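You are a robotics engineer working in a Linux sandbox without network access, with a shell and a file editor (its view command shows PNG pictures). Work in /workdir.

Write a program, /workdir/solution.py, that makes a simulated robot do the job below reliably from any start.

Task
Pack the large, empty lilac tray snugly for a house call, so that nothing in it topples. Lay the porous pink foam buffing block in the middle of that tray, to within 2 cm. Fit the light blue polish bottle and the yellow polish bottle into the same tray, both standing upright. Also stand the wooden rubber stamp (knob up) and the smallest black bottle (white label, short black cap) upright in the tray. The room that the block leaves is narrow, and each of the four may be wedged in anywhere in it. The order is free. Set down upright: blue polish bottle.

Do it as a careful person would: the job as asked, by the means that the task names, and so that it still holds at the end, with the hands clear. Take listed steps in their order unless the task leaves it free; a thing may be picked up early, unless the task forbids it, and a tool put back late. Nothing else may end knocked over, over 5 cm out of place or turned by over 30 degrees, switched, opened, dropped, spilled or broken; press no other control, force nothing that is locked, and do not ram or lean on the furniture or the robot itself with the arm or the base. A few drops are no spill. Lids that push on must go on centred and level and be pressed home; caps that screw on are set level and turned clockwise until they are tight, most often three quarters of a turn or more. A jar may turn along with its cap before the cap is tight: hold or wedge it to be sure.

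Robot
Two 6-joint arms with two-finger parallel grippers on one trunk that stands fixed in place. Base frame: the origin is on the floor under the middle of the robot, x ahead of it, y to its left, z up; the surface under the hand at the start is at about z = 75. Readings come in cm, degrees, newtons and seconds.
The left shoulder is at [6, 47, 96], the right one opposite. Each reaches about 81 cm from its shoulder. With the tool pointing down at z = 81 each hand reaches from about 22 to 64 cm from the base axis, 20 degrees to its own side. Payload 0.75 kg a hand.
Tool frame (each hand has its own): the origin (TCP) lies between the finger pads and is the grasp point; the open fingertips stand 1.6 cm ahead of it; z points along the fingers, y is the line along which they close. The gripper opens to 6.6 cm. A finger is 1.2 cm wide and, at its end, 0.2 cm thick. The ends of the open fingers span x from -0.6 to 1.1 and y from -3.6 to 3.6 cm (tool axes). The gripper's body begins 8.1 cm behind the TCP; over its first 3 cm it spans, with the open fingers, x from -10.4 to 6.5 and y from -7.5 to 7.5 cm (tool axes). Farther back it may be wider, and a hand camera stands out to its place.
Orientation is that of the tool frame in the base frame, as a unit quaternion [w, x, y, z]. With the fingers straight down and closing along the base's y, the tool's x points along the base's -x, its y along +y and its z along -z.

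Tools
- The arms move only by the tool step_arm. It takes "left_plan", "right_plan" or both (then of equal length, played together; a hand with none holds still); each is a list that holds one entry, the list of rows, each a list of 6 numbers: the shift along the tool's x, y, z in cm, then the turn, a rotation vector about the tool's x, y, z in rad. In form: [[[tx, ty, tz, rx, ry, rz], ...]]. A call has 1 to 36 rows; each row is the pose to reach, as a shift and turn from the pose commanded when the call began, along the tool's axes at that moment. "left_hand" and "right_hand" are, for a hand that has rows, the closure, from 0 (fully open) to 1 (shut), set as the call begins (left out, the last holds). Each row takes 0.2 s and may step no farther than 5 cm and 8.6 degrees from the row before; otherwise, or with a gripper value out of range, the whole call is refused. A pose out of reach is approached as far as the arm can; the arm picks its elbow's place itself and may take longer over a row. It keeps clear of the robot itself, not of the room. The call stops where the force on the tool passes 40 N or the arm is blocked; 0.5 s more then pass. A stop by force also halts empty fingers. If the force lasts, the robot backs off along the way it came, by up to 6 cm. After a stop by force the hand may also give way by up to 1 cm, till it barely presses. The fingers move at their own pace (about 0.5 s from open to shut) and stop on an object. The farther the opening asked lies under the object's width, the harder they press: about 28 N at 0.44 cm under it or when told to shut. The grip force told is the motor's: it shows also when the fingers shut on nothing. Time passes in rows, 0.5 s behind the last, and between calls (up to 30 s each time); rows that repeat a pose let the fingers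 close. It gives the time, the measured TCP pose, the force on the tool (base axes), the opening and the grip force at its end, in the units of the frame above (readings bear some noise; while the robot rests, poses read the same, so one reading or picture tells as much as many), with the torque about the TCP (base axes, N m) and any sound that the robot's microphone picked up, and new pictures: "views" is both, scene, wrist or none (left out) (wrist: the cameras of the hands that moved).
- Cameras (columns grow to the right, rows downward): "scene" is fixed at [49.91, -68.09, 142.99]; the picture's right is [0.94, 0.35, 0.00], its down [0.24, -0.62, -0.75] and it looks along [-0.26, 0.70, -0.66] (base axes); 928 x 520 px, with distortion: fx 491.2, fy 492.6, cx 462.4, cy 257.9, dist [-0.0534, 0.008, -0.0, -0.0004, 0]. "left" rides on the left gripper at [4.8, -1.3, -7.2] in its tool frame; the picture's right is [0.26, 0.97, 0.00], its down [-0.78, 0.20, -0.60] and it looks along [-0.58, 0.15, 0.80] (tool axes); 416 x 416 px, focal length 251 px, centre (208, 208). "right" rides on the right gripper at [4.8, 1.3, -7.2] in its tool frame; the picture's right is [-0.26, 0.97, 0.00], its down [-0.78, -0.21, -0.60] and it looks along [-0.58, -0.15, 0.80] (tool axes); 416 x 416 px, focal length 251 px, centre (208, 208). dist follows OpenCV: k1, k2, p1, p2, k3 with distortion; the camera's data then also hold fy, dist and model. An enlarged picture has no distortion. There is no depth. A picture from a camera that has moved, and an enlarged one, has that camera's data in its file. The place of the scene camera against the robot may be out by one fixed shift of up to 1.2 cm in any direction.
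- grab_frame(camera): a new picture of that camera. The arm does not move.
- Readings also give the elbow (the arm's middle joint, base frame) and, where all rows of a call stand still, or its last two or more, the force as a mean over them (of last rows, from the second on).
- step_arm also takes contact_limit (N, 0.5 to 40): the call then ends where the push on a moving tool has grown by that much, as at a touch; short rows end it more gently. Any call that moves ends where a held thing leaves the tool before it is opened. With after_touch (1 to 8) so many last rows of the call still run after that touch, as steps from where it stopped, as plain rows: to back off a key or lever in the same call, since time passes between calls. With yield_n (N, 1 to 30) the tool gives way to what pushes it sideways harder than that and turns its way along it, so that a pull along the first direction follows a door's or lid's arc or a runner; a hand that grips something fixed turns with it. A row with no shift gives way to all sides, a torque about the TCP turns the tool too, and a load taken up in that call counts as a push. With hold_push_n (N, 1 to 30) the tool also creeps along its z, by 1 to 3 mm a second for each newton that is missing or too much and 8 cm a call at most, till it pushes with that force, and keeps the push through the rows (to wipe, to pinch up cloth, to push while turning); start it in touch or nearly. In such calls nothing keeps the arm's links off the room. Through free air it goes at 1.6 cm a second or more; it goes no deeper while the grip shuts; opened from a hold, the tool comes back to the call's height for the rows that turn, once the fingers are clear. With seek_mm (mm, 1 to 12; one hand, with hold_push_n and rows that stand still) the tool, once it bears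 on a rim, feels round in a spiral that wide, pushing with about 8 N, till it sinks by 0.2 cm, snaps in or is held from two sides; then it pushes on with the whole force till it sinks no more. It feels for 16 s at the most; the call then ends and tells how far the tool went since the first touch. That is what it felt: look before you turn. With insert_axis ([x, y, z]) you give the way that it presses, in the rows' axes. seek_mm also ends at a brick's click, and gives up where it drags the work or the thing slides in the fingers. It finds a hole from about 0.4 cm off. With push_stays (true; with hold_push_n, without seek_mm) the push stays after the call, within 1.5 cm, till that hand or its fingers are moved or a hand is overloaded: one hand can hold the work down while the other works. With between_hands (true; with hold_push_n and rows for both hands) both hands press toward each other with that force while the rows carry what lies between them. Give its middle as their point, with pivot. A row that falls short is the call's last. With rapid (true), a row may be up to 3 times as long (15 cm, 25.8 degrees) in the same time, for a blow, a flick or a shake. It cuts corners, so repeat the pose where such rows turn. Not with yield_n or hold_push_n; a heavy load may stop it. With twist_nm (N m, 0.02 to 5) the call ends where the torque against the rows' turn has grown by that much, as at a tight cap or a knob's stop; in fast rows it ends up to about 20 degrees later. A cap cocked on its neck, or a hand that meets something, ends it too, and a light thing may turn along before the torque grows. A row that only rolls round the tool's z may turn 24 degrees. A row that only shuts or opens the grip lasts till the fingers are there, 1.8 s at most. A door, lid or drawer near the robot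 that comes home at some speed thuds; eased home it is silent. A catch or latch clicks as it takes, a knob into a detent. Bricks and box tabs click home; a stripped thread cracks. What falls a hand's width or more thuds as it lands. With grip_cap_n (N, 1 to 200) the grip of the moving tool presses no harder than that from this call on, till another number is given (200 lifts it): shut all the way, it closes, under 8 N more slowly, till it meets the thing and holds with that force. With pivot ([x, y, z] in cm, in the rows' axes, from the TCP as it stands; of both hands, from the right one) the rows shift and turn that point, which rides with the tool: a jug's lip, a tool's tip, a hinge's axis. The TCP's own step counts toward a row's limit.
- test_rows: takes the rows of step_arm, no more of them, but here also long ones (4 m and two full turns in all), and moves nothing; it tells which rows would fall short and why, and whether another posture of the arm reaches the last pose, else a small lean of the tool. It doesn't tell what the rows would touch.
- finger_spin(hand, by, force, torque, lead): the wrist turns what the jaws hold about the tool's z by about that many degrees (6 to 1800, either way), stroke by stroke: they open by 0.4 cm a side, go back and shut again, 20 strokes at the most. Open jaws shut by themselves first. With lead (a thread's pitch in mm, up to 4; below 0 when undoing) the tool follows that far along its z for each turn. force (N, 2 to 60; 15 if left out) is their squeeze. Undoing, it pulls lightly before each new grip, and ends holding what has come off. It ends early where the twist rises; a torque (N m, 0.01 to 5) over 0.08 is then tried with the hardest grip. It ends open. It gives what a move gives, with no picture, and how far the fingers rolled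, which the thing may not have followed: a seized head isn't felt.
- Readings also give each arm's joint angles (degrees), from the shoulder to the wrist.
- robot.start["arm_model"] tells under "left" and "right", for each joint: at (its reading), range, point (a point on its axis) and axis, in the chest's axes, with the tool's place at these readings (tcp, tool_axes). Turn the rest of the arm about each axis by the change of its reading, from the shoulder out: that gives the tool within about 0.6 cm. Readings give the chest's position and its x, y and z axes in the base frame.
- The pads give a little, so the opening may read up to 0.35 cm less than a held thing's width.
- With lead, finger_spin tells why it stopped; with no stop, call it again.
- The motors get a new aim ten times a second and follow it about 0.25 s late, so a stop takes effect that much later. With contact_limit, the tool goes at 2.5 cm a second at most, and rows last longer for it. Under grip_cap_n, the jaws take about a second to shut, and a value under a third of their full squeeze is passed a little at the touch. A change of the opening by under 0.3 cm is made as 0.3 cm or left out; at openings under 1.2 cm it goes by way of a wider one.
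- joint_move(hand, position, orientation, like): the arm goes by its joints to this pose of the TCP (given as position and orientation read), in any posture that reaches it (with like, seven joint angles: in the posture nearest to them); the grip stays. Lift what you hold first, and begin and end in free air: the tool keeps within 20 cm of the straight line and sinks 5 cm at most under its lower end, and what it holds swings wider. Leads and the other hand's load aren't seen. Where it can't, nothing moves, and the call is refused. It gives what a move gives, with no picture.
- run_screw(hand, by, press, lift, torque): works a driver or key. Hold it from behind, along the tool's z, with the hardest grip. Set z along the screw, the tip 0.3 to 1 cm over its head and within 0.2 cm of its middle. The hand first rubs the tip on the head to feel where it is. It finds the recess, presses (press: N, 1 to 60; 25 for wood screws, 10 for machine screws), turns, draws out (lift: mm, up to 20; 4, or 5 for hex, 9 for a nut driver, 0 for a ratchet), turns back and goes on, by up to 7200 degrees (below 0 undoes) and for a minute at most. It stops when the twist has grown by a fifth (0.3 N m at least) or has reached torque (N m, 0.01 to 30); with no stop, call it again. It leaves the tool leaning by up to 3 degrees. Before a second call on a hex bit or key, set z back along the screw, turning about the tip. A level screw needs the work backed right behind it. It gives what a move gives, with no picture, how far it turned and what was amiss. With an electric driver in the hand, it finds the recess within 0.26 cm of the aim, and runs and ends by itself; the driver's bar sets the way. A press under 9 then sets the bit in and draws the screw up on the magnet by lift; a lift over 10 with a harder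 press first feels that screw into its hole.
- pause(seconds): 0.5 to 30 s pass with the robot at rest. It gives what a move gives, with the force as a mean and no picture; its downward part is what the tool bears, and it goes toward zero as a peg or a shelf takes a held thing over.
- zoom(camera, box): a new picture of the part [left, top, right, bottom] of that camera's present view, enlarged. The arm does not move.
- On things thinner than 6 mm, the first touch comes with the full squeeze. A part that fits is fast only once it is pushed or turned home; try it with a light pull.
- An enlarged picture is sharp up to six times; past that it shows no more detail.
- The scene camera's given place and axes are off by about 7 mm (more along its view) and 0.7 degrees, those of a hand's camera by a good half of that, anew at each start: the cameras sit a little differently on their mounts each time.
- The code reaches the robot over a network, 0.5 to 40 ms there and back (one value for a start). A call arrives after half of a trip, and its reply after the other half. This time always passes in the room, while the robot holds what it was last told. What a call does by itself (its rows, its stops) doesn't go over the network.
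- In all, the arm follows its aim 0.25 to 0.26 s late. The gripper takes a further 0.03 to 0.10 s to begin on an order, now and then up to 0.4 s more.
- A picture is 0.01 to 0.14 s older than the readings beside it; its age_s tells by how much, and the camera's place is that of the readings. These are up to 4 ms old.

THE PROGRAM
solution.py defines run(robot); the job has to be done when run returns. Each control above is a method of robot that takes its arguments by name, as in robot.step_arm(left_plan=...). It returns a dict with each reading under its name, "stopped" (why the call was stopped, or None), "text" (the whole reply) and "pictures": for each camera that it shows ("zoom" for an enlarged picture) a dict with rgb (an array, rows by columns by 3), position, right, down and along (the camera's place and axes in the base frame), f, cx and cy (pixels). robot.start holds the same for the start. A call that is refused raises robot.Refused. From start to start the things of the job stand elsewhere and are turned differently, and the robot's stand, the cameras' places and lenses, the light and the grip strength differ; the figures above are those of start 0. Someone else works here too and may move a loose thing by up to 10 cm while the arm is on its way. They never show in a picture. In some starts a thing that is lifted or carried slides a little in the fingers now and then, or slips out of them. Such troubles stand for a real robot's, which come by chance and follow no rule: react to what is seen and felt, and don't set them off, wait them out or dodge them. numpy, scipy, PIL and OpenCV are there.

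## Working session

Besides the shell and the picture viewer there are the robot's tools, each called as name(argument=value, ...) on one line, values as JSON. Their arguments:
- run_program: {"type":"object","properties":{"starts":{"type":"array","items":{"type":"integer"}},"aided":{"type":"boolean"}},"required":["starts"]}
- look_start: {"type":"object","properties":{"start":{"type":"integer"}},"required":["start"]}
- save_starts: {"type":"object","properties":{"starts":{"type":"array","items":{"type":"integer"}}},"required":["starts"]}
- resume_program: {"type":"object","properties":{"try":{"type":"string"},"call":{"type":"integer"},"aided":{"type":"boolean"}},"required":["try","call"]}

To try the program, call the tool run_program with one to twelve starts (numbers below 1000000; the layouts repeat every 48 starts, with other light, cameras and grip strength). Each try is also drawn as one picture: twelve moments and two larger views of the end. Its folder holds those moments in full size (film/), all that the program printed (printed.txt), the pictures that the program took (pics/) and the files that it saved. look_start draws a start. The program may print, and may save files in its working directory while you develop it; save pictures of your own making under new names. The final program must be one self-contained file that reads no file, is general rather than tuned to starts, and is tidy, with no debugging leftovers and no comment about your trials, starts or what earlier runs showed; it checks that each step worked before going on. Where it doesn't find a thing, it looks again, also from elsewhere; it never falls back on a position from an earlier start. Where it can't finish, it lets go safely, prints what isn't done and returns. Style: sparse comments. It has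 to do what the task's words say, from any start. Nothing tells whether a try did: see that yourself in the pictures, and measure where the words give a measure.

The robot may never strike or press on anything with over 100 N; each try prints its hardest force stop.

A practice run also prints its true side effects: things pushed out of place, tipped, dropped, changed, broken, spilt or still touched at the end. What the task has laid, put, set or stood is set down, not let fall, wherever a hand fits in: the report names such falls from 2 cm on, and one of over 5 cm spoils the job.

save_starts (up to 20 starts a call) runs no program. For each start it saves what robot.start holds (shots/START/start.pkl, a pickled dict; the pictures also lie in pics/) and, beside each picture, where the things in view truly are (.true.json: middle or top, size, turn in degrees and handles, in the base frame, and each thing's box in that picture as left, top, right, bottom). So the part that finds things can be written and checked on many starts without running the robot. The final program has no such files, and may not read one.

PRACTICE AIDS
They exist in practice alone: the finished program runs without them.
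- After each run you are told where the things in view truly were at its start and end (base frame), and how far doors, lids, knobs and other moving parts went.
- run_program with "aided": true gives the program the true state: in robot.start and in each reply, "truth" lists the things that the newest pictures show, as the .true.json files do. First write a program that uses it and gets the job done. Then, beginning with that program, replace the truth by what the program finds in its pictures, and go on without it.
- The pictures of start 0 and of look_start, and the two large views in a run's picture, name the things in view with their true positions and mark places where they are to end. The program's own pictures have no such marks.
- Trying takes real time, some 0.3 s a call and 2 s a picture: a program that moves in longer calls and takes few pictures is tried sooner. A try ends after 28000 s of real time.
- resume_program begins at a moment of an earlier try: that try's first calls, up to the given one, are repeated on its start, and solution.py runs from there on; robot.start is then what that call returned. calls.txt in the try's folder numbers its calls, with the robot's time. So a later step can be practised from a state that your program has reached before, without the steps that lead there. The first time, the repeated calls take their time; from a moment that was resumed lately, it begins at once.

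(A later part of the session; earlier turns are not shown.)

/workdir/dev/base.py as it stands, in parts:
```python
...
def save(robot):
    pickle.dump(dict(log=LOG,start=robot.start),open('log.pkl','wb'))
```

View /tmp/m1.png

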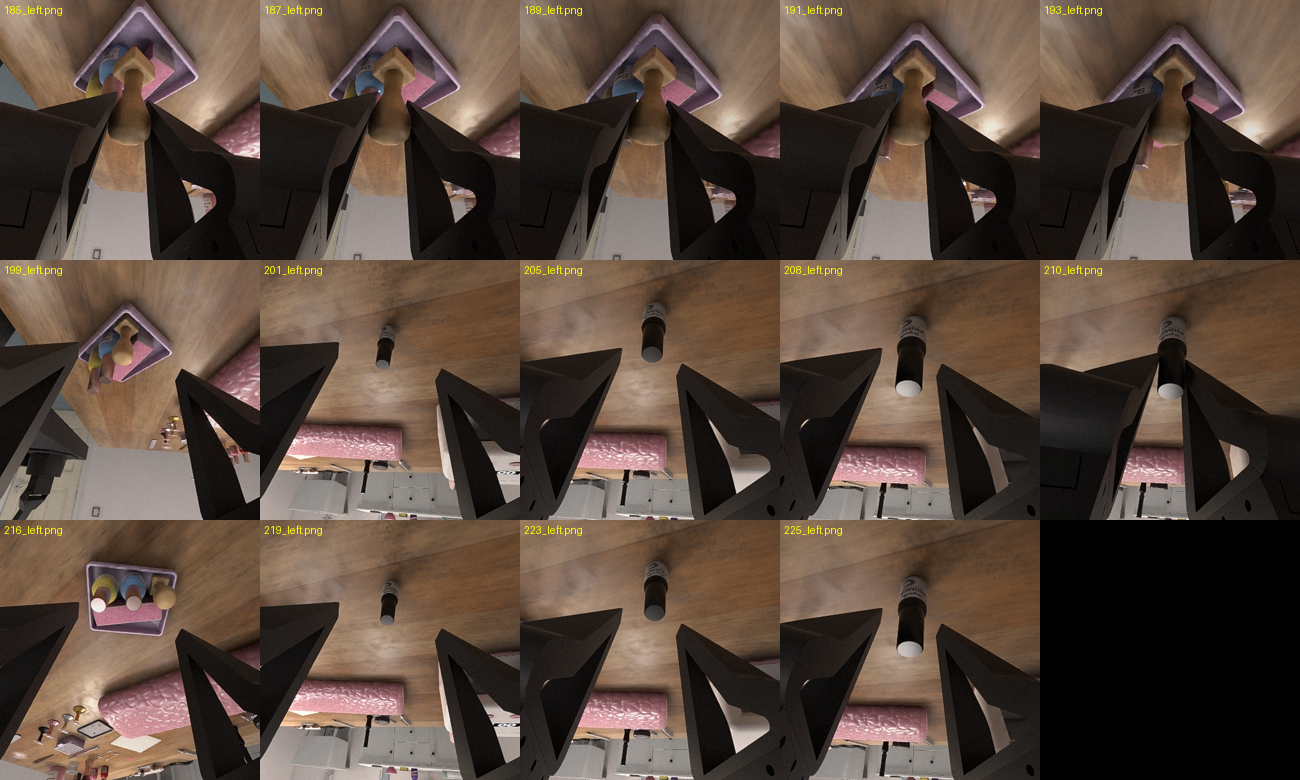

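View /tmp/m5.png

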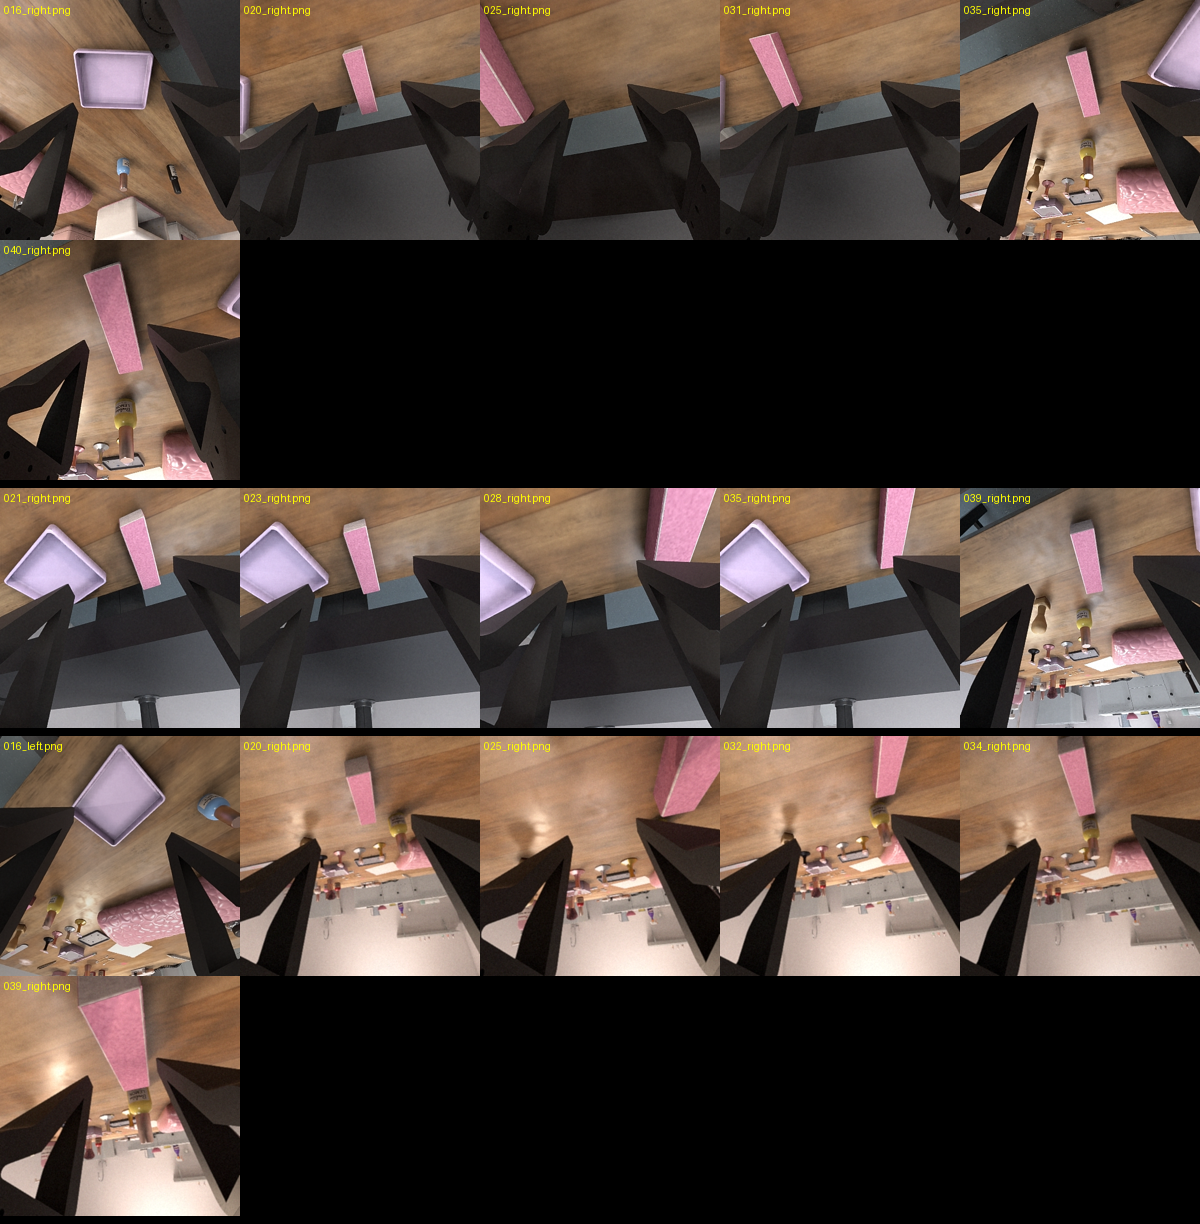

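run_program(starts=[1440,2737,3891,5189,7015,9660,14417,23060,38423,57627,96037,480046], aided=false)

```text
start 1440: the program ran to its end; ended at 390 s after 223 calls; force stops 0; side effects: none; picture: runs/039_start1440/film.png
truly, at the start (base frame, cm): buffing block middle [32.1, -11.0, 76.2], turned 0.0 degrees; swab tray top [29.3, 10.2, 75.4], turned -139.0 degrees; primer bottle middle [32.0, 27.0, 77.4], turned -90.0 degrees; rubber stamp middle [31.4, -41.0, 78.3], turned 47.0 degrees; sky polish bottle middle [40.0, 18.0, 77.4], turned -90.0 degrees; lemon polish bottle middle [40.0, -18.0, 77.4], turned -90.0 degrees; lemon brush cap middle [40.0, -18.0, 78.9], turned -90.0 degrees; sky brush cap middle [40.0, 18.0, 78.9], turned -90.0 degrees; primer brush cap middle [32.0, 27.0, 78.7], turned -90.0 degrees; swab tray middle [29.3, 10.2, 75.9], turned -139.0 degrees; practice nail middle [50.5, -21.5, 78.6], turned 0.0 degrees; gold nail stand middle [50.5, -21.5, 76.8], turned 0.0 degrees; practice nail middle [51.1, -26.7, 78.6], turned 0.0 degrees; silver nail stand middle [51.1, -26.7, 76.8], turned 0.0 degrees; practice nail middle [50.5, -31.9, 78.6], turned 0.0 degrees; pink nail stand middle [50.5, -31.9, 76.8], turned 0.0 degrees
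truly, at the end (base frame, cm): buffing block middle [29.9, 9.2, 76.6], turned -127.0 degrees; swab tray top [29.4, 10.1, 75.4], turned -139.0 degrees; primer bottle middle [34.1, 10.3, 77.8], turned -109.0 degrees; rubber stamp middle [30.3, 14.3, 78.7], turned 41.0 degrees; sky polish bottle middle [28.1, 11.9, 77.8], turned -124.0 degrees; lemon polish bottle middle [25.9, 9.5, 77.8], turned -80.0 degrees; practice nail middle [51.1, -37.1, 78.6], turned 0.0 degrees; practice nail middle [50.5, -31.9, 78.6], turned 0.0 degrees; sky brush cap middle [28.1, 11.9, 79.3], turned -124.0 degrees; black nail stand middle [51.1, -37.1, 76.8], turned 0.0 degrees; practice nail middle [51.1, -26.7, 78.6], turned 0.0 degrees; pink nail stand middle [50.5, -31.9, 76.8], turned 0.0 degrees; primer brush cap middle [34.1, 10.3, 79.1], turned -109.0 degrees; lemon brush cap middle [25.9, 9.5, 79.3], turned -80.0 degrees; emery board middle [48.8, -54.5, 75.2], turned -88.0 degrees; practice nail middle [50.5, -21.5, 78.6], turned 0.0 degrees
truly, parts that move: ninety second button slides from 0 (shut) to 2 (open) mm: -0 at the start, -0 to -0 on the way, -0 at the end; sixty second button slides from 0 (shut) to 2 (open) mm: -0 at the start, -0 to -0 on the way, -0 at the end; thirty second button slides from 0 (shut) to 2 (open) mm: -0 at the start, -0 to -0 on the way, -0 at the end
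Trying again: the buffing block is no longer under the hand
All five things are in the tray.

start 2737: the program ran to its end; ended at 395 s after 247 calls; force stops 0; side effects: none; picture: runs/039_start2737/film.png
truly, at the start (base frame, cm): buffing block middle [29.5, -1.4, 76.2], turned 0.0 degrees; swab tray top [43.3, 11.1, 75.4], turned 173.0 degrees; primer bottle middle [37.0, 32.0, 77.4], turned -90.0 degrees; rubber stamp middle [41.8, -31.9, 78.3], turned -74.0 degrees; sky polish bottle middle [45.0, 23.0, 77.4], turned -90.0 degrees; lemon polish bottle middle [45.0, -13.0, 77.4], turned -90.0 degrees; lemon brush cap middle [45.0, -13.0, 78.9], turned -90.0 degrees; sky brush cap middle [45.0, 23.0, 78.9], turned -90.0 degrees; primer brush cap middle [37.0, 32.0, 78.7], turned -90.0 degrees; practice nail middle [55.5, -16.5, 78.6], turned 0.0 degrees; swab tray middle [43.3, 11.1, 75.9], turned 173.0 degrees; gold nail stand middle [55.5, -16.5, 76.8], turned 0.0 degrees; practice nail middle [56.1, -21.7, 78.6], turned 0.0 degrees; silver nail stand middle [56.1, -21.7, 76.8], turned 0.0 degrees; practice nail middle [55.5, -26.9, 78.6], turned 0.0 degrees; ninety second button middle [57.0, 44.0, 85.0], slid to -0.0 (shut 0.0, open 0.2)
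truly, at the end (base frame, cm): buffing block middle [43.6, 9.7, 76.6], turned -18.0 degrees; swab tray top [43.3, 11.0, 75.4], turned 173.0 degrees; primer bottle middle [39.3, 8.3, 77.8], turned -103.0 degrees; rubber stamp middle [40.1, 13.8, 78.7], turned 83.0 degrees; sky polish bottle middle [43.4, 13.1, 77.8], turned -118.0 degrees; lemon polish bottle middle [46.9, 12.2, 77.8], turned -25.0 degrees; ninety second button middle [57.0, 44.0, 85.0], slid to -0.0 (shut 0.0, open 0.2); sixty second button middle [57.0, 48.0, 85.0], slid to -0.0 (shut 0.0, open 0.2); sky brush cap middle [43.4, 13.1, 79.3], turned -118.0 degrees; practice nail middle [56.1, -32.1, 78.6], turned 0.0 degrees; practice nail middle [55.5, -26.9, 78.6], turned 0.0 degrees; emery board middle [53.8, -49.5, 75.2], turned -88.0 degrees; lemon brush cap middle [46.9, 12.2, 79.3], turned -25.0 degrees; primer brush cap middle [39.3, 8.3, 79.1], turned -103.0 degrees; black nail stand middle [56.1, -32.1, 76.8], turned 0.0 degrees; pink nail stand middle [55.5, -26.9, 76.8], turned 0.0 degrees
truly, parts that move: ninety second button slides from 0 (shut) to 2 (open) mm: -0 at the start, -0 to -0 on the way, -0 at the end; sixty second button slides from 0 (shut) to 2 (open) mm: -0 at the start, -0 to -0 on the way, -0 at the end; rhinestone box lid turns from 0 (shut) to 115 (open) degrees: -0 at the start, -0 to -0 on the way, -0 at the end; thirty second button slides from 0 (shut) to 2 (open) mm: -0 at the start, -0 to -0 on the way, -0 at the end
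All five things are in the tray.

start 3891: the program ran to its end; ended at 461 s after 287 calls; force stops 0; side effects: none; picture: runs/039_start3891/film.png
truly, at the start (base frame, cm): buffing block middle [33.2, -15.3, 76.2], turned 0.0 degrees; swab tray top [33.8, 11.6, 75.4], turned 150.0 degrees; primer bottle middle [37.0, 27.0, 77.4], turned -90.0 degrees; rubber stamp middle [27.2, -23.4, 78.3], turned 48.0 degrees; sky polish bottle middle [45.0, 18.0, 77.4], turned -90.0 degrees; lemon polish bottle middle [45.0, -18.0, 77.4], turned -90.0 degrees; primer brush cap middle [37.0, 27.0, 78.7], turned -90.0 degrees; lemon brush cap middle [45.0, -18.0, 78.9], turned -90.0 degrees; sky brush cap middle [45.0, 18.0, 78.9], turned -90.0 degrees; swab tray middle [33.8, 11.6, 75.9], turned 150.0 degrees; practice nail middle [55.5, -21.5, 78.6], turned 0.0 degrees; ninety second button middle [57.0, 39.0, 85.0], slid to -0.0 (shut 0.0, open 0.2); gold nail stand middle [55.5, -21.5, 76.8], turned 0.0 degrees; practice nail middle [56.1, -26.7, 78.6], turned 0.0 degrees; sixty second button middle [57.0, 43.0, 85.0], slid to -0.0 (shut 0.0, open 0.2); silver nail stand middle [56.1, -26.7, 76.8], turned 0.0 degrees
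truly, at the end (base frame, cm): buffing block middle [33.5, 10.5, 76.6], turned 139.0 degrees; swab tray top [33.9, 11.5, 75.4], turned 150.0 degrees; primer bottle middle [29.3, 10.8, 77.8], turned -119.0 degrees; rubber stamp middle [32.2, 15.5, 78.7], turned 61.0 degrees; sky polish bottle middle [34.9, 13.5, 77.8], turned -106.0 degrees; lemon polish bottle middle [37.8, 11.2, 77.8], turned -28.0 degrees; ninety second button middle [57.0, 39.0, 85.0], slid to -0.0 (shut 0.0, open 0.2); sixty second button middle [57.0, 43.0, 85.0], slid to -0.0 (shut 0.0, open 0.2); sky brush cap middle [34.9, 13.5, 79.3], turned -106.0 degrees; thirty second button middle [57.0, 47.0, 85.0], slid to -0.0 (shut 0.0, open 0.2); primer brush cap middle [29.3, 10.8, 79.1], turned -119.0 degrees; lemon brush cap middle [37.8, 11.2, 79.3], turned -28.0 degrees; practice nail middle [56.1, -37.1, 78.6], turned 0.0 degrees; practice nail middle [55.5, -31.9, 78.6], turned 0.0 degrees; black nail stand middle [56.1, -37.1, 76.8], turned 0.0 degrees; practice nail middle [56.1, -26.7, 78.6], turned 0.0 degrees
truly, parts that move: ninety second button slides from 0 (shut) to 2 (open) mm: -0 at the start, -0 to -0 on the way, -0 at the end; sixty second button slides from 0 (shut) to 2 (open) mm: -0 at the start, -0 to -0 on the way, -0 at the end; thirty second button slides from 0 (shut) to 2 (open) mm: -0 at the start, -0 to -0 on the way, -0 at the end; rhinestone box lid turns from 0 (shut) to 115 (open) degrees: -0 at the start, -0 to -0 on the way, -0 at the end
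Trying again: the left arm was stopped: stopped in row 8 (left hand): the held thing left the tool; the commanded pose is now the measured one
Trying again: the right arm was stopped: stopped in row 6 (right hand): the held thing left the tool; the commanded pose is now the measured one
All five things are in the tray.

start 5189: the program ran to its end; ended at 313 s after 187 calls; force stops 0; side effects: none; picture: runs/039_start5189/film.png
truly, at the start (base frame, cm): buffing block middle [34.5, -7.5, 76.2], turned 0.0 degrees; swab tray top [30.8, 3.9, 75.4], turned 159.0 degrees; primer bottle middle [27.0, 27.0, 77.4], turned -90.0 degrees; rubber stamp middle [38.1, -25.4, 78.3], turned -41.0 degrees; sky polish bottle middle [35.0, 18.0, 77.4], turned -90.0 degrees; lemon polish bottle middle [35.0, -18.0, 77.4], turned -90.0 degrees; sky brush cap middle [35.0, 18.0, 78.9], turned -90.0 degrees; primer brush cap middle [27.0, 27.0, 78.7], turned -90.0 degrees; swab tray middle [30.8, 3.9, 75.9], turned 159.0 degrees; lemon brush cap middle [35.0, -18.0, 78.9], turned -90.0 degrees; ninety second button middle [47.0, 39.0, 85.0], slid to -0.0 (shut 0.0, open 0.2); quilted arm rest middle [55.8, 3.4, 77.2]; sixty second button middle [47.0, 43.0, 85.0], slid to -0.0 (shut 0.0, open 0.2); practice nail middle [45.5, -21.5, 78.6], turned 0.0 degrees; practice nail middle [46.1, -26.7, 78.6], turned 0.0 degrees; thirty second button middle [47.0, 47.0, 85.0], slid to -0.0 (shut 0.0, open 0.2)
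truly, at the end (base frame, cm): buffing block middle [30.6, 3.1, 76.6], turned -32.0 degrees; swab tray top [30.8, 3.9, 75.4], turned 159.0 degrees; primer bottle middle [26.4, 2.4, 77.8], turned -170.0 degrees; rubber stamp middle [28.6, 7.7, 78.7], turned -26.0 degrees; sky polish bottle middle [31.6, 6.2, 77.8], turned -113.0 degrees; lemon polish bottle middle [34.7, 4.5, 77.8], turned -68.0 degrees; ninety second button middle [47.0, 39.0, 85.0], slid to -0.0 (shut 0.0, open 0.2); sixty second button middle [47.0, 43.0, 85.0], slid to -0.0 (shut 0.0, open 0.2); thirty second button middle [47.0, 47.0, 85.0], slid to -0.0 (shut 0.0, open 0.2); practice nail middle [46.1, -37.1, 78.6], turned 0.0 degrees; practice nail middle [45.5, -31.9, 78.6], turned 0.0 degrees; black nail stand middle [46.1, -37.1, 76.8], turned 0.0 degrees; practice nail middle [46.1, -26.7, 78.6], turned 0.0 degrees; gel curing lamp middle [52.5, 43.0, 80.0], turned -90.0 degrees; pink nail stand middle [45.5, -31.9, 76.8], turned 0.0 degrees; practice nail middle [45.5, -21.5, 78.6], turned 0.0 degrees
truly, parts that move: ninety second button slides from 0 (shut) to 2 (open) mm: -0 at the start, -0 to -0 on the way, -0 at the end; sixty second button slides from 0 (shut) to 2 (open) mm: -0 at the start, -0 to -0 on the way, -0 at the end; thirty second button slides from 0 (shut) to 2 (open) mm: -0 at the start, -0 to -0 on the way, -0 at the end; rhinestone box lid turns from 0 (shut) to 115 (open) degrees: -0 at the start, -0 to -0 on the way, -0 at the end
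All five things are in the tray.

start 7015: the program ran to its end; ended at 358 s after 194 calls; force stops 0; side effects: none; picture: runs/039_start7015/film.png
truly, at the start (base frame, cm): buffing block middle [31.4, -14.1, 76.2], turned 0.0 degrees; swab tray top [32.0, 2.7, 75.4], turned -114.0 degrees; primer bottle middle [32.0, 22.0, 77.4], turned -90.0 degrees; rubber stamp middle [25.0, -21.9, 78.3], turned -5.0 degrees; sky polish bottle middle [40.0, 13.0, 77.4], turned -90.0 degrees; lemon polish bottle middle [40.0, -23.0, 77.4], turned -90.0 degrees; primer brush cap middle [32.0, 22.0, 78.7], turned -90.0 degrees; sky brush cap middle [40.0, 13.0, 78.9], turned -90.0 degrees; swab tray middle [32.0, 2.7, 75.9], turned -114.0 degrees; lemon brush cap middle [40.0, -23.0, 78.9], turned -90.0 degrees; ninety second button middle [52.0, 34.0, 85.0], slid to -0.0 (shut 0.0, open 0.2); practice nail middle [50.5, -26.5, 78.6], turned 0.0 degrees; gel curing lamp middle [57.5, 38.0, 80.0], turned -90.0 degrees; gold nail stand middle [50.5, -26.5, 76.8], turned 0.0 degrees; practice nail middle [51.1, -31.7, 78.6], turned 0.0 degrees; quilted arm rest middle [60.8, -1.6, 77.2]
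truly, at the end (base frame, cm): buffing block middle [33.0, 2.3, 76.6], turned 78.0 degrees; swab tray top [32.0, 2.7, 75.4], turned -114.0 degrees; primer bottle middle [36.5, 5.0, 77.8], turned -85.0 degrees; rubber stamp middle [31.0, 7.0, 78.7], turned -113.0 degrees; sky polish bottle middle [30.0, 3.8, 77.8], turned -117.0 degrees; lemon polish bottle middle [29.3, 0.7, 77.8], turned -75.0 degrees; practice nail middle [50.5, -36.9, 78.6], turned 0.0 degrees; practice nail middle [51.1, -42.1, 78.6], turned 0.0 degrees; practice nail middle [51.1, -31.7, 78.6], turned 0.0 degrees; pink nail stand middle [50.5, -36.9, 76.8], turned 0.0 degrees; black nail stand middle [51.1, -42.1, 76.8], turned 0.0 degrees; practice nail middle [50.5, -26.5, 78.6], turned 0.0 degrees; silver nail stand middle [51.1, -31.7, 76.8], turned 0.0 degrees; gel curing lamp middle [57.5, 38.0, 80.0], turned -90.0 degrees; gold nail stand middle [50.5, -26.5, 76.8], turned 0.0 degrees; emery board middle [48.8, -59.5, 75.2], turned -88.0 degrees
truly, parts that move: ninety second button slides from 0 (shut) to 2 (open) mm: -0 at the start, -0 to -0 on the way, -0 at the end
Trying again: the buffing block is no longer under the hand
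All five things are in the tray.

start 9660: the program ran to its end; ended at 407 s after 207 calls; force stops 0; side effects: none; picture: runs/039_start9660/film.png
truly, at the start (base frame, cm): buffing block middle [26.7, -23.1, 76.2], turned 0.0 degrees; swab tray top [32.9, -7.0, 75.4], turned -12.0 degrees; primer bottle middle [27.0, 27.0, 77.4], turned -90.0 degrees; rubber stamp middle [20.5, -34.8, 78.3], turned 20.0 degrees; sky polish bottle middle [35.0, 18.0, 77.4], turned -90.0 degrees; lemon polish bottle middle [35.0, -18.0, 77.4], turned -90.0 degrees; lemon brush cap middle [35.0, -18.0, 78.9], turned -90.0 degrees; sky brush cap middle [35.0, 18.0, 78.9], turned -90.0 degrees; practice nail middle [45.5, -21.5, 78.6], turned 0.0 degrees; swab tray middle [32.9, -7.0, 75.9], turned -12.0 degrees; practice nail middle [46.1, -26.7, 78.6], turned 0.0 degrees; practice nail middle [45.5, -31.9, 78.6], turned 0.0 degrees; gold nail stand middle [45.5, -21.5, 76.8], turned 0.0 degrees; practice nail middle [46.1, -37.1, 78.6], turned 0.0 degrees; silver nail stand middle [46.1, -26.7, 76.8], turned 0.0 degrees; primer brush cap middle [27.0, 27.0, 78.7], turned -90.0 degrees
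truly, at the end (base frame, cm): buffing block middle [33.3, -5.9, 76.6], turned 0.0 degrees; primer bottle middle [29.9, -3.2, 77.8], turned -48.0 degrees; rubber stamp middle [29.0, -8.9, 78.7], turned 168.0 degrees; sky polish bottle middle [32.3, -9.3, 77.8], turned -150.0 degrees; lemon polish bottle middle [35.8, -9.2, 77.8], turned -109.0 degrees; ninety second button middle [47.0, 39.0, 85.0], slid to -0.0 (shut 0.0, open 0.2); sixty second button middle [47.0, 43.0, 85.0], slid to -0.0 (shut 0.0, open 0.2); thirty second button middle [47.0, 47.0, 85.0], slid to -0.0 (shut 0.0, open 0.2); practice nail middle [46.1, -37.1, 78.6], turned 0.0 degrees; practice nail middle [45.5, -31.9, 78.6], turned 0.0 degrees; black nail stand middle [46.1, -37.1, 76.8], turned 0.0 degrees; practice nail middle [46.1, -26.7, 78.6], turned 0.0 degrees; pink nail stand middle [45.5, -31.9, 76.8], turned 0.0 degrees; gel curing lamp middle [52.5, 43.0, 80.0], turned -90.0 degrees; practice nail middle [45.5, -21.5, 78.6], turned 0.0 degrees; emery board middle [43.8, -54.5, 75.2], turned -88.0 degrees
truly, parts that move: ninety second button slides from 0 (shut) to 2 (open) mm: -0 at the start, -0 to -0 on the way, -0 at the end; sixty second button slides from 0 (shut) to 2 (open) mm: -0 at the start, -0 to -0 on the way, -0 at the end; thirty second button slides from 0 (shut) to 2 (open) mm: -0 at the start, -0 to -0 on the way, -0 at the end
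All five things are in the tray.

start 14417: the program ran to its end; ended at 350 s after 214 calls; force stops 0; side effects: none; picture: runs/039_start14417/film.png
truly, at the start (base frame, cm): buffing block middle [25.6, -23.8, 76.2], turned 0.0 degrees; swab tray top [38.8, -4.2, 75.4], turned 100.0 degrees; primer bottle middle [32.0, 22.0, 77.4], turned -90.0 degrees; rubber stamp middle [39.4, -37.5, 78.3], turned 112.0 degrees; sky polish bottle middle [40.0, 13.0, 77.4], turned -90.0 degrees; lemon polish bottle middle [40.0, -23.0, 77.4], turned -90.0 degrees; sky brush cap middle [40.0, 13.0, 78.9], turned -90.0 degrees; primer brush cap middle [32.0, 22.0, 78.7], turned -90.0 degrees; swab tray middle [38.8, -4.2, 75.9], turned 100.0 degrees; lemon brush cap middle [40.0, -23.0, 78.9], turned -90.0 degrees; practice nail middle [51.1, -31.7, 78.6], turned 0.0 degrees; practice nail middle [50.5, -26.5, 78.6], turned 0.0 degrees; practice nail middle [50.5, -36.9, 78.6], turned 0.0 degrees; practice nail middle [51.1, -42.1, 78.6], turned 0.0 degrees; quilted arm rest middle [60.8, -1.6, 77.2]; silver nail stand middle [51.1, -31.7, 76.8], turned 0.0 degrees
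truly, at the end (base frame, cm): buffing block middle [39.9, -3.9, 76.6], turned -92.0 degrees; swab tray top [38.9, -4.1, 75.4], turned 100.0 degrees; primer bottle middle [42.3, -7.4, 77.8], turned -111.0 degrees; rubber stamp middle [36.8, -8.2, 78.7], turned -171.0 degrees; sky polish bottle middle [36.8, -4.9, 77.8], turned -124.0 degrees; lemon polish bottle middle [36.8, -1.3, 77.8], turned -80.0 degrees; thirty second button middle [52.0, 42.0, 85.0], slid to -0.0 (shut 0.0, open 0.2); sixty second button middle [52.0, 38.0, 85.0], slid to -0.0 (shut 0.0, open 0.2); ninety second button middle [52.0, 34.0, 85.0], slid to -0.0 (shut 0.0, open 0.2); practice nail middle [50.5, -36.9, 78.6], turned 0.0 degrees; practice nail middle [51.1, -42.1, 78.6], turned 0.0 degrees; practice nail middle [51.1, -31.7, 78.6], turned 0.0 degrees; pink nail stand middle [50.5, -36.9, 76.8], turned 0.0 degrees; black nail stand middle [51.1, -42.1, 76.8], turned 0.0 degrees; practice nail middle [50.5, -26.5, 78.6], turned 0.0 degrees; silver nail stand middle [51.1, -31.7, 76.8], turned 0.0 degrees
truly, parts that move: thirty second button slides from 0 (shut) to 2 (open) mm: -0 at the start, -0 to -0 on the way, -0 at the end; sixty second button slides from 0 (shut) to 2 (open) mm: -0 at the start, -0 to -0 on the way, -0 at the end; ninety second button slides from 0 (shut) to 2 (open) mm: -0 at the start, -0 to -0 on the way, -0 at the end; rhinestone box lid turns from 0 (shut) to 115 (open) degrees: -0 at the start, -0 to -0 on the way, -0 at the end
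All five things are in the tray.

start 23060: the program ran to its end; ended at 349 s after 219 calls; force stops 0; side effects: none; picture: runs/039_start23060/film.png
truly, at the start (base frame, cm): buffing block middle [31.8, -7.6, 76.2], turned 0.0 degrees; swab tray top [26.1, 5.6, 75.4], turned -134.0 degrees; primer bottle middle [32.0, 27.0, 77.4], turned -90.0 degrees; rubber stamp middle [38.9, -30.4, 78.3], turned -40.0 degrees; sky polish bottle middle [40.0, 18.0, 77.4], turned -90.0 degrees; lemon polish bottle middle [40.0, -18.0, 77.4], turned -90.0 degrees; lemon brush cap middle [40.0, -18.0, 78.9], turned -90.0 degrees; sky brush cap middle [40.0, 18.0, 78.9], turned -90.0 degrees; primer brush cap middle [32.0, 27.0, 78.7], turned -90.0 degrees; swab tray middle [26.1, 5.6, 75.9], turned -134.0 degrees; practice nail middle [50.5, -21.5, 78.6], turned 0.0 degrees; practice nail middle [51.1, -26.7, 78.6], turned 0.0 degrees; gold nail stand middle [50.5, -21.5, 76.8], turned 0.0 degrees; practice nail middle [50.5, -31.9, 78.6], turned 0.0 degrees; silver nail stand middle [51.1, -26.7, 76.8], turned 0.0 degrees; pink nail stand middle [50.5, -31.9, 76.8], turned 0.0 degrees
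truly, at the end (base frame, cm): buffing block middle [26.9, 4.8, 76.6], turned 58.0 degrees; swab tray top [26.2, 5.5, 75.4], turned -134.0 degrees; primer bottle middle [30.9, 6.2, 77.8], turned -103.0 degrees; rubber stamp middle [26.7, 10.0, 78.7], turned -44.0 degrees; sky polish bottle middle [24.8, 7.2, 77.8], turned -117.0 degrees; lemon polish bottle middle [22.9, 4.5, 77.8], turned -40.0 degrees; practice nail middle [51.1, -37.1, 78.6], turned 0.0 degrees; practice nail middle [50.5, -31.9, 78.6], turned 0.0 degrees; black nail stand middle [51.1, -37.1, 76.8], turned 0.0 degrees; practice nail middle [51.1, -26.7, 78.6], turned 0.0 degrees; pink nail stand middle [50.5, -31.9, 76.8], turned 0.0 degrees; gel curing lamp middle [57.5, 43.0, 80.0], turned -90.0 degrees; practice nail middle [50.5, -21.5, 78.6], turned 0.0 degrees; emery board middle [48.8, -54.5, 75.2], turned -88.0 degrees; silver nail stand middle [51.1, -26.7, 76.8], turned 0.0 degrees; sky brush cap middle [24.8, 7.2, 79.3], turned -117.0 degrees
truly, parts that move: ninety second button slides from 0 (shut) to 2 (open) mm: -0 at the start, -0 to -0 on the way, -0 at the end; sixty second button slides from 0 (shut) to 2 (open) mm: -0 at the start, -0 to -0 on the way, -0 at the end; rhinestone box lid turns from 0 (shut) to 115 (open) degrees: -0 at the start, -0 to -0 on the way, -0 at the end
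All five things are in the tray.

start 38423: the program ran to its end; ended at 360 s after 212 calls; force stops 0; side effects: none; picture: runs/039_start38423/film.png
truly, at the start (base frame, cm): buffing block middle [36.0, -3.0, 76.2], turned 0.0 degrees; swab tray top [40.5, 7.7, 75.4], turned 59.0 degrees; primer bottle middle [32.0, 32.0, 77.4], turned -90.0 degrees; rubber stamp middle [38.3, -19.0, 78.3], turned 81.0 degrees; sky polish bottle middle [40.0, 23.0, 77.4], turned -90.0 degrees; lemon polish bottle middle [40.0, -13.0, 77.4], turned -90.0 degrees; sky brush cap middle [40.0, 23.0, 78.9], turned -90.0 degrees; primer brush cap middle [32.0, 32.0, 78.7], turned -90.0 degrees; lemon brush cap middle [40.0, -13.0, 78.9], turned -90.0 degrees; swab tray middle [40.5, 7.7, 75.9], turned 59.0 degrees; ninety second button middle [52.0, 44.0, 85.0], slid to -0.0 (shut 0.0, open 0.2); practice nail middle [50.5, -16.5, 78.6], turned 0.0 degrees; sixty second button middle [52.0, 48.0, 85.0], slid to -0.0 (shut 0.0, open 0.2); practice nail middle [51.1, -21.7, 78.6], turned 0.0 degrees; quilted arm rest middle [60.8, 8.4, 77.2]; gold nail stand middle [50.5, -16.5, 76.8], turned 0.0 degrees
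truly, at the end (base frame, cm): buffing block middle [41.4, 7.0, 76.6], turned -109.0 degrees; swab tray top [40.6, 7.5, 75.4], turned 59.0 degrees; primer bottle middle [45.1, 9.2, 77.8], turned -81.0 degrees; rubber stamp middle [40.1, 12.0, 78.7], turned 60.0 degrees; sky polish bottle middle [38.9, 9.0, 77.8], turned -126.0 degrees; lemon polish bottle middle [37.5, 5.8, 77.8], turned -41.0 degrees; ninety second button middle [52.0, 44.0, 85.0], slid to -0.0 (shut 0.0, open 0.2); sixty second button middle [52.0, 48.0, 85.0], slid to -0.0 (shut 0.0, open 0.2); thirty second button middle [52.0, 52.0, 85.0], slid to -0.0 (shut 0.0, open 0.2); practice nail middle [51.1, -32.1, 78.6], turned 0.0 degrees; practice nail middle [50.5, -26.9, 78.6], turned 0.0 degrees; emery board middle [48.8, -49.5, 75.2], turned -88.0 degrees; black nail stand middle [51.1, -32.1, 76.8], turned 0.0 degrees; pink nail stand middle [50.5, -26.9, 76.8], turned 0.0 degrees; gel curing lamp middle [57.5, 48.0, 80.0], turned -90.0 degrees; practice nail middle [51.1, -21.7, 78.6], turned 0.0 degrees
truly, parts that move: ninety second button slides from 0 (shut) to 2 (open) mm: -0 at the start, -0 to -0 on the way, -0 at the end; sixty second button slides from 0 (shut) to 2 (open) mm: -0 at the start, -0 to -0 on the way, -0 at the end; thirty second button slides from 0 (shut) to 2 (open) mm: -0 at the start, -0 to -0 on the way, -0 at the end
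All five things are in the tray.

start 57627: the program ran to its end; ended at 296 s after 182 calls; force stops 0; side effects: none; picture: runs/039_start57627/film.png
truly, at the start (base frame, cm): buffing block middle [33.4, -11.6, 76.2], turned 0.0 degrees; swab tray top [27.4, -0.3, 75.4], turned -78.0 degrees; primer bottle middle [32.0, 22.0, 77.4], turned -90.0 degrees; rubber stamp middle [32.3, -29.6, 78.3], turned -156.0 degrees; sky polish bottle middle [40.0, 13.0, 77.4], turned -90.0 degrees; lemon polish bottle middle [40.0, -23.0, 77.4], turned -90.0 degrees; lemon brush cap middle [40.0, -23.0, 78.9], turned -90.0 degrees; sky brush cap middle [40.0, 13.0, 78.9], turned -90.0 degrees; primer brush cap middle [32.0, 22.0, 78.7], turned -90.0 degrees; practice nail middle [50.5, -26.5, 78.6], turned 0.0 degrees; practice nail middle [51.1, -31.7, 78.6], turned 0.0 degrees; gold nail stand middle [50.5, -26.5, 76.8], turned 0.0 degrees; practice nail middle [50.5, -36.9, 78.6], turned 0.0 degrees; silver nail stand middle [51.1, -31.7, 76.8], turned 0.0 degrees; swab tray middle [27.4, -0.3, 75.9], turned -78.0 degrees; pink nail stand middle [50.5, -36.9, 76.8], turned 0.0 degrees
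truly, at the end (base frame, cm): buffing block middle [28.4, -0.2, 76.6], turned 114.0 degrees; swab tray top [27.5, -0.2, 75.4], turned -78.0 degrees; primer bottle middle [29.6, 3.9, 77.8], turned -118.0 degrees; rubber stamp middle [24.2, 2.5, 78.7], turned -78.0 degrees; sky polish bottle middle [25.2, -0.7, 77.8], turned -92.0 degrees; lemon polish bottle middle [26.6, -3.8, 77.8], turned -36.0 degrees; practice nail middle [50.5, -36.9, 78.6], turned 0.0 degrees; practice nail middle [51.1, -42.1, 78.6], turned 0.0 degrees; practice nail middle [51.1, -31.7, 78.6], turned 0.0 degrees; pink nail stand middle [50.5, -36.9, 76.8], turned 0.0 degrees; practice nail middle [50.5, -26.5, 78.6], turned 0.0 degrees; black nail stand middle [51.1, -42.1, 76.8], turned 0.0 degrees; silver nail stand middle [51.1, -31.7, 76.8], turned 0.0 degrees; gold nail stand middle [50.5, -26.5, 76.8], turned 0.0 degrees; emery board middle [48.8, -59.5, 75.2], turned -88.0 degrees; primer brush cap middle [29.6, 3.9, 79.1], turned -118.0 degrees
truly, parts that move: sixty second button slides from 0 (shut) to 2 (open) mm: -0 at the start, -0 to -0 on the way, -0 at the end; thirty second button slides from 0 (shut) to 2 (open) mm: -0 at the start, -0 to -0 on the way, -0 at the end; ninety second button slides from 0 (shut) to 2 (open) mm: -0 at the start, -0 to -0 on the way, -0 at the end; filter drawer slides from 0 (shut) to 125 (open) mm: -0 at the start, -0 to -0 on the way, -0 at the end
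All five things are in the tray.

start 96037: the program ran to its end; ended at 358 s after 211 calls; force stops 0; side effects: none; picture: runs/039_start96037/film.png
truly, at the start (base frame, cm): buffing block middle [28.1, 1.7, 76.2], turned 0.0 degrees; swab tray top [29.5, 12.0, 75.4], turned -122.0 degrees; primer bottle middle [27.0, 32.0, 77.4], turned -90.0 degrees; rubber stamp middle [38.2, -24.3, 78.3], turned -100.0 degrees; sky polish bottle middle [35.0, 23.0, 77.4], turned -90.0 degrees; lemon polish bottle middle [35.0, -13.0, 77.4], turned -90.0 degrees; lemon brush cap middle [35.0, -13.0, 78.9], turned -90.0 degrees; sky brush cap middle [35.0, 23.0, 78.9], turned -90.0 degrees; primer brush cap middle [27.0, 32.0, 78.7], turned -90.0 degrees; practice nail middle [45.5, -16.5, 78.6], turned 0.0 degrees; gold nail stand middle [45.5, -16.5, 76.8], turned 0.0 degrees; practice nail middle [46.1, -21.7, 78.6], turned 0.0 degrees; swab tray middle [29.5, 12.0, 75.9], turned -122.0 degrees; silver nail stand middle [46.1, -21.7, 76.8], turned 0.0 degrees; practice nail middle [45.5, -26.9, 78.6], turned 0.0 degrees; quilted arm rest middle [55.8, 8.4, 77.2]
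truly, at the end (base frame, cm): buffing block middle [30.4, 11.2, 76.6], turned -111.0 degrees; swab tray top [29.6, 11.9, 75.4], turned -123.0 degrees; primer bottle middle [34.3, 13.4, 77.8], turned -88.0 degrees; rubber stamp middle [29.4, 16.3, 78.7], turned -124.0 degrees; sky polish bottle middle [27.9, 13.2, 77.8], turned -104.0 degrees; lemon polish bottle middle [26.5, 10.3, 77.8], turned -26.0 degrees; practice nail middle [46.1, -32.1, 78.6], turned 0.0 degrees; practice nail middle [45.5, -26.9, 78.6], turned 0.0 degrees; black nail stand middle [46.1, -32.1, 76.8], turned 0.0 degrees; emery board middle [43.8, -49.5, 75.2], turned -88.0 degrees; sky brush cap middle [27.9, 13.2, 79.3], turned -104.0 degrees; pink nail stand middle [45.5, -26.9, 76.8], turned 0.0 degrees; practice nail middle [46.1, -21.7, 78.6], turned 0.0 degrees; primer brush cap middle [34.3, 13.4, 79.1], turned -88.0 degrees; lemon brush cap middle [26.5, 10.3, 79.3], turned -26.0 degrees; silver nail stand middle [46.1, -21.7, 76.8], turned 0.0 degrees
truly, parts that move: thirty second button slides from 0 (shut) to 2 (open) mm: -0 at the start, -0 to -0 on the way, -0 at the end; rhinestone box lid turns from 0 (shut) to 115 (open) degrees: -0 at the start, -0 to -0 on the way, -0 at the end; ninety second button slides from 0 (shut) to 2 (open) mm: -0 at the start, -0 to -0 on the way, -0 at the end
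All five things are in the tray.

start 480046: the program ran to its end; ended at 412 s after 248 calls; force stops 0; side effects: none; picture: runs/039_start480046/film.png
truly, at the start (base frame, cm): buffing block middle [25.3, -24.1, 76.2], turned 0.0 degrees; swab tray top [42.6, 4.0, 75.4], turned 109.0 degrees; primer bottle middle [32.0, 27.0, 77.4], turned -90.0 degrees; rubber stamp middle [26.8, -16.4, 78.3], turned -29.0 degrees; sky polish bottle middle [40.0, 18.0, 77.4], turned -90.0 degrees; lemon polish bottle middle [40.0, -18.0, 77.4], turned -90.0 degrees; lemon brush cap middle [40.0, -18.0, 78.9], turned -90.0 degrees; sky brush cap middle [40.0, 18.0, 78.9], turned -90.0 degrees; primer brush cap middle [32.0, 27.0, 78.7], turned -90.0 degrees; practice nail middle [50.5, -21.5, 78.6], turned 0.0 degrees; practice nail middle [51.1, -26.7, 78.6], turned 0.0 degrees; gold nail stand middle [50.5, -21.5, 76.8], turned 0.0 degrees; practice nail middle [50.5, -31.9, 78.6], turned 0.0 degrees; silver nail stand middle [51.1, -26.7, 76.8], turned 0.0 degrees; swab tray middle [42.6, 4.0, 75.9], turned 109.0 degrees; pink nail stand middle [50.5, -31.9, 76.8], turned 0.0 degrees
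truly, at the end (base frame, cm): buffing block middle [43.7, 4.1, 76.6], turned 121.0 degrees; swab tray top [42.8, 3.9, 75.4], turned 109.0 degrees; primer bottle middle [44.5, 8.1, 77.8], turned -98.0 degrees; rubber stamp middle [39.1, 6.2, 78.7], turned 19.0 degrees; sky polish bottle middle [40.6, 3.1, 77.8], turned -72.0 degrees; lemon polish bottle middle [42.4, 0.3, 77.8], turned -103.0 degrees; ninety second button middle [52.0, 39.0, 85.0], slid to -0.0 (shut 0.0, open 0.2); sixty second button middle [52.0, 43.0, 85.0], slid to -0.0 (shut 0.0, open 0.2); thirty second button middle [52.0, 47.0, 85.0], slid to -0.0 (shut 0.0, open 0.2); practice nail middle [51.1, -37.1, 78.6], turned 0.0 degrees; practice nail middle [50.5, -31.9, 78.6], turned 0.0 degrees; black nail stand middle [51.1, -37.1, 76.8], turned 0.0 degrees; practice nail middle [51.1, -26.7, 78.6], turned 0.0 degrees; pink nail stand middle [50.5, -31.9, 76.8], turned 0.0 degrees; gel curing lamp middle [57.5, 43.0, 80.0], turned -90.0 degrees; emery board middle [48.8, -54.5, 75.2], turned -88.0 degrees
truly, parts that move: ninety second button slides from 0 (shut) to 2 (open) mm: -0 at the start, -0 to -0 on the way, -0 at the end; sixty second button slides from 0 (shut) to 2 (open) mm: -0 at the start, -0 to -0 on the way, -0 at the end; thirty second button slides from 0 (shut) to 2 (open) mm: -0 at the start, -0 to -0 on the way, -0 at the end
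Trying again: the buffing block is no longer under the hand
All five things are in the tray.
```

```bash
cd /workdir && cat > /tmp/chk2.py <<'E'
import numpy as np
R={1440:((29.4,10.1,-139),(29.9,9.2),(34.1,10.3),(30.3,14.3),(28.1,11.9),(25.9,9.5)),
2737:((43.3,11.0,173),(43.6,9.7),(39.3,8.3),(40.1,13.8),(43.4,13.1),(46.9,12.2)),
3891:((33.9,11.5,150),(33.5,10.5),(29.3,10.8),(32.2,15.5),(34.9,13.5),(37.8,11.2)),
5189:((30.8,3.9,159),(30.6,3.1),(26.4,2.4),(28.6,7.7),(31.6,6.2),(34.7,4.5)),
7015:((32.0,2.7,-114),(33.0,2.3),(36.5,5.0),(31.0,7.0),(30.0,3.8),(29.3,.7)),
'9660 (tray as at the start)':((32.9,-7.0,-12),(33.3,-5.9),(29.9,-3.2),(29.0,-8.9),(32.3,-9.3),(35.8,-9.2)),
14417:((38.9,-4.1,100),(39.9,-3.9),(42.3,-7.4),(36.8,-8.2),(36.8,-4.9),(36.8,-1.3)),
23060:((26.2,5.5,-134),(26.9,4.8),(30.9,6.2),(26.7,10.0),(24.8,7.2),(22.9,4.5)),
38423:((40.6,7.5,59),(41.4,7.0),(45.1,9.2),(40.1,12.0),(38.9,9.0),(37.5,5.8)),
57627:((27.5,-.2,-78),(28.4,-.2),(29.6,3.9),(24.2,2.5),(25.2,-.7),(26.6,-3.8)),
96037:((29.6,11.9,-123),(30.4,11.2),(34.3,13.4),(29.4,16.3),(27.9,13.2),(26.5,10.3)),
480046:((42.8,3.9,109),(43.7,4.1),(44.5,8.1),(39.1,6.2),(40.6,3.1),(42.4,.3))}
for s,(t,b,*o) in R.items():
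    a=np.radians(t[2]);M=np.array([[np.cos(a),-np.sin(a)],[np.sin(a),np.cos(a)]])
    L=(np.array(o)-t[:2])@M
    print(s,'block off %.2f'%np.hypot(*(np.array(b)-t[:2])),'wall gaps',((np.array([5.2,4.2])-abs(L)).min(1)-[1,1.14,1.5,1.5]).round(2))
E
python3 /tmp/chk2.py
python3 - <<'E'
import glob
from PIL import Image,ImageDraw
runs=sorted(glob.glob('runs/038_*'))+sorted(glob.glob('runs/039_*'))
S=230;W=Image.new('RGB',(6*S,4*S))
for i,r in enumerate(runs):
    p=sorted(glob.glob(r+'/pics/*.png'))[-1]
    im=Image.open(p).convert('RGB').crop((70,0,350,280)).resize((S,S));ImageDraw.Draw(im).text((4,4),r[5:],fill='yellow');W.paste(im,(i%6*S,i//6*S))
W.save('/tmp/ends.png')
P=sorted(glob.glob('runs/039_start3891/pics/*.png'))[7:]
S=128;n=11;W=Image.new('RGB',(n*S,-(-len(P)//n)*S))
for i,p in enumerate(P):
    im=Image.open(p).convert('RGB').resize((S,S));ImageDraw.Draw(im).text((2,2),p.split('/')[-1][:5],fill='yellow');W.paste(im,(i%n*S,i//n*S))
W.save('/tmp/m1.png')
E
md5sum solution.py final_038.py runs/039_start1440/solution.py; grep -nE "truth|pickle|open\(|trace" solution.py | wc -l
```

```text
1440 block off 1.03 wall gaps [0.27 0.48 0.49 0.66]
2737 block off 1.33 wall gaps [0.03 0.54 0.6  0.27]
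3891 block off 1.08 wall gaps [0.29 0.45 0.47 0.17]
5189 block off 0.82 wall gaps [0.22 0.3  0.27 0.27]
7015 block off 1.08 wall gaps [0.02 0.4  0.43 0.77]
9660 (tray as at the start) block off 1.17 wall gaps [0.11 0.39 0.33 0.41]
14417 block off 1.02 wall gaps [0.36 0.28 0.49 0.58]
23060 block off 0.99 wall gaps [0.31 0.29 0.51 0.69]
38423 block off 0.94 wall gaps [0.22 0.31 0.47 0.65]
57627 block off 0.90 wall gaps [0.29 0.39 0.35 0.37]
96037 block off 1.06 wall gaps [0.08 0.48 0.57 0.67]
480046 block off 0.92 wall gaps [0.23 0.31 0.36 0.43]
2e187d2c17f2d2a6226f1baf8c1eebbd  solution.py
2e187d2c17f2d2a6226f1baf8c1eebbd  final_038.py
2e187d2c17f2d2a6226f1baf8c1eebbd  runs/039_start1440/solution.py
0
```

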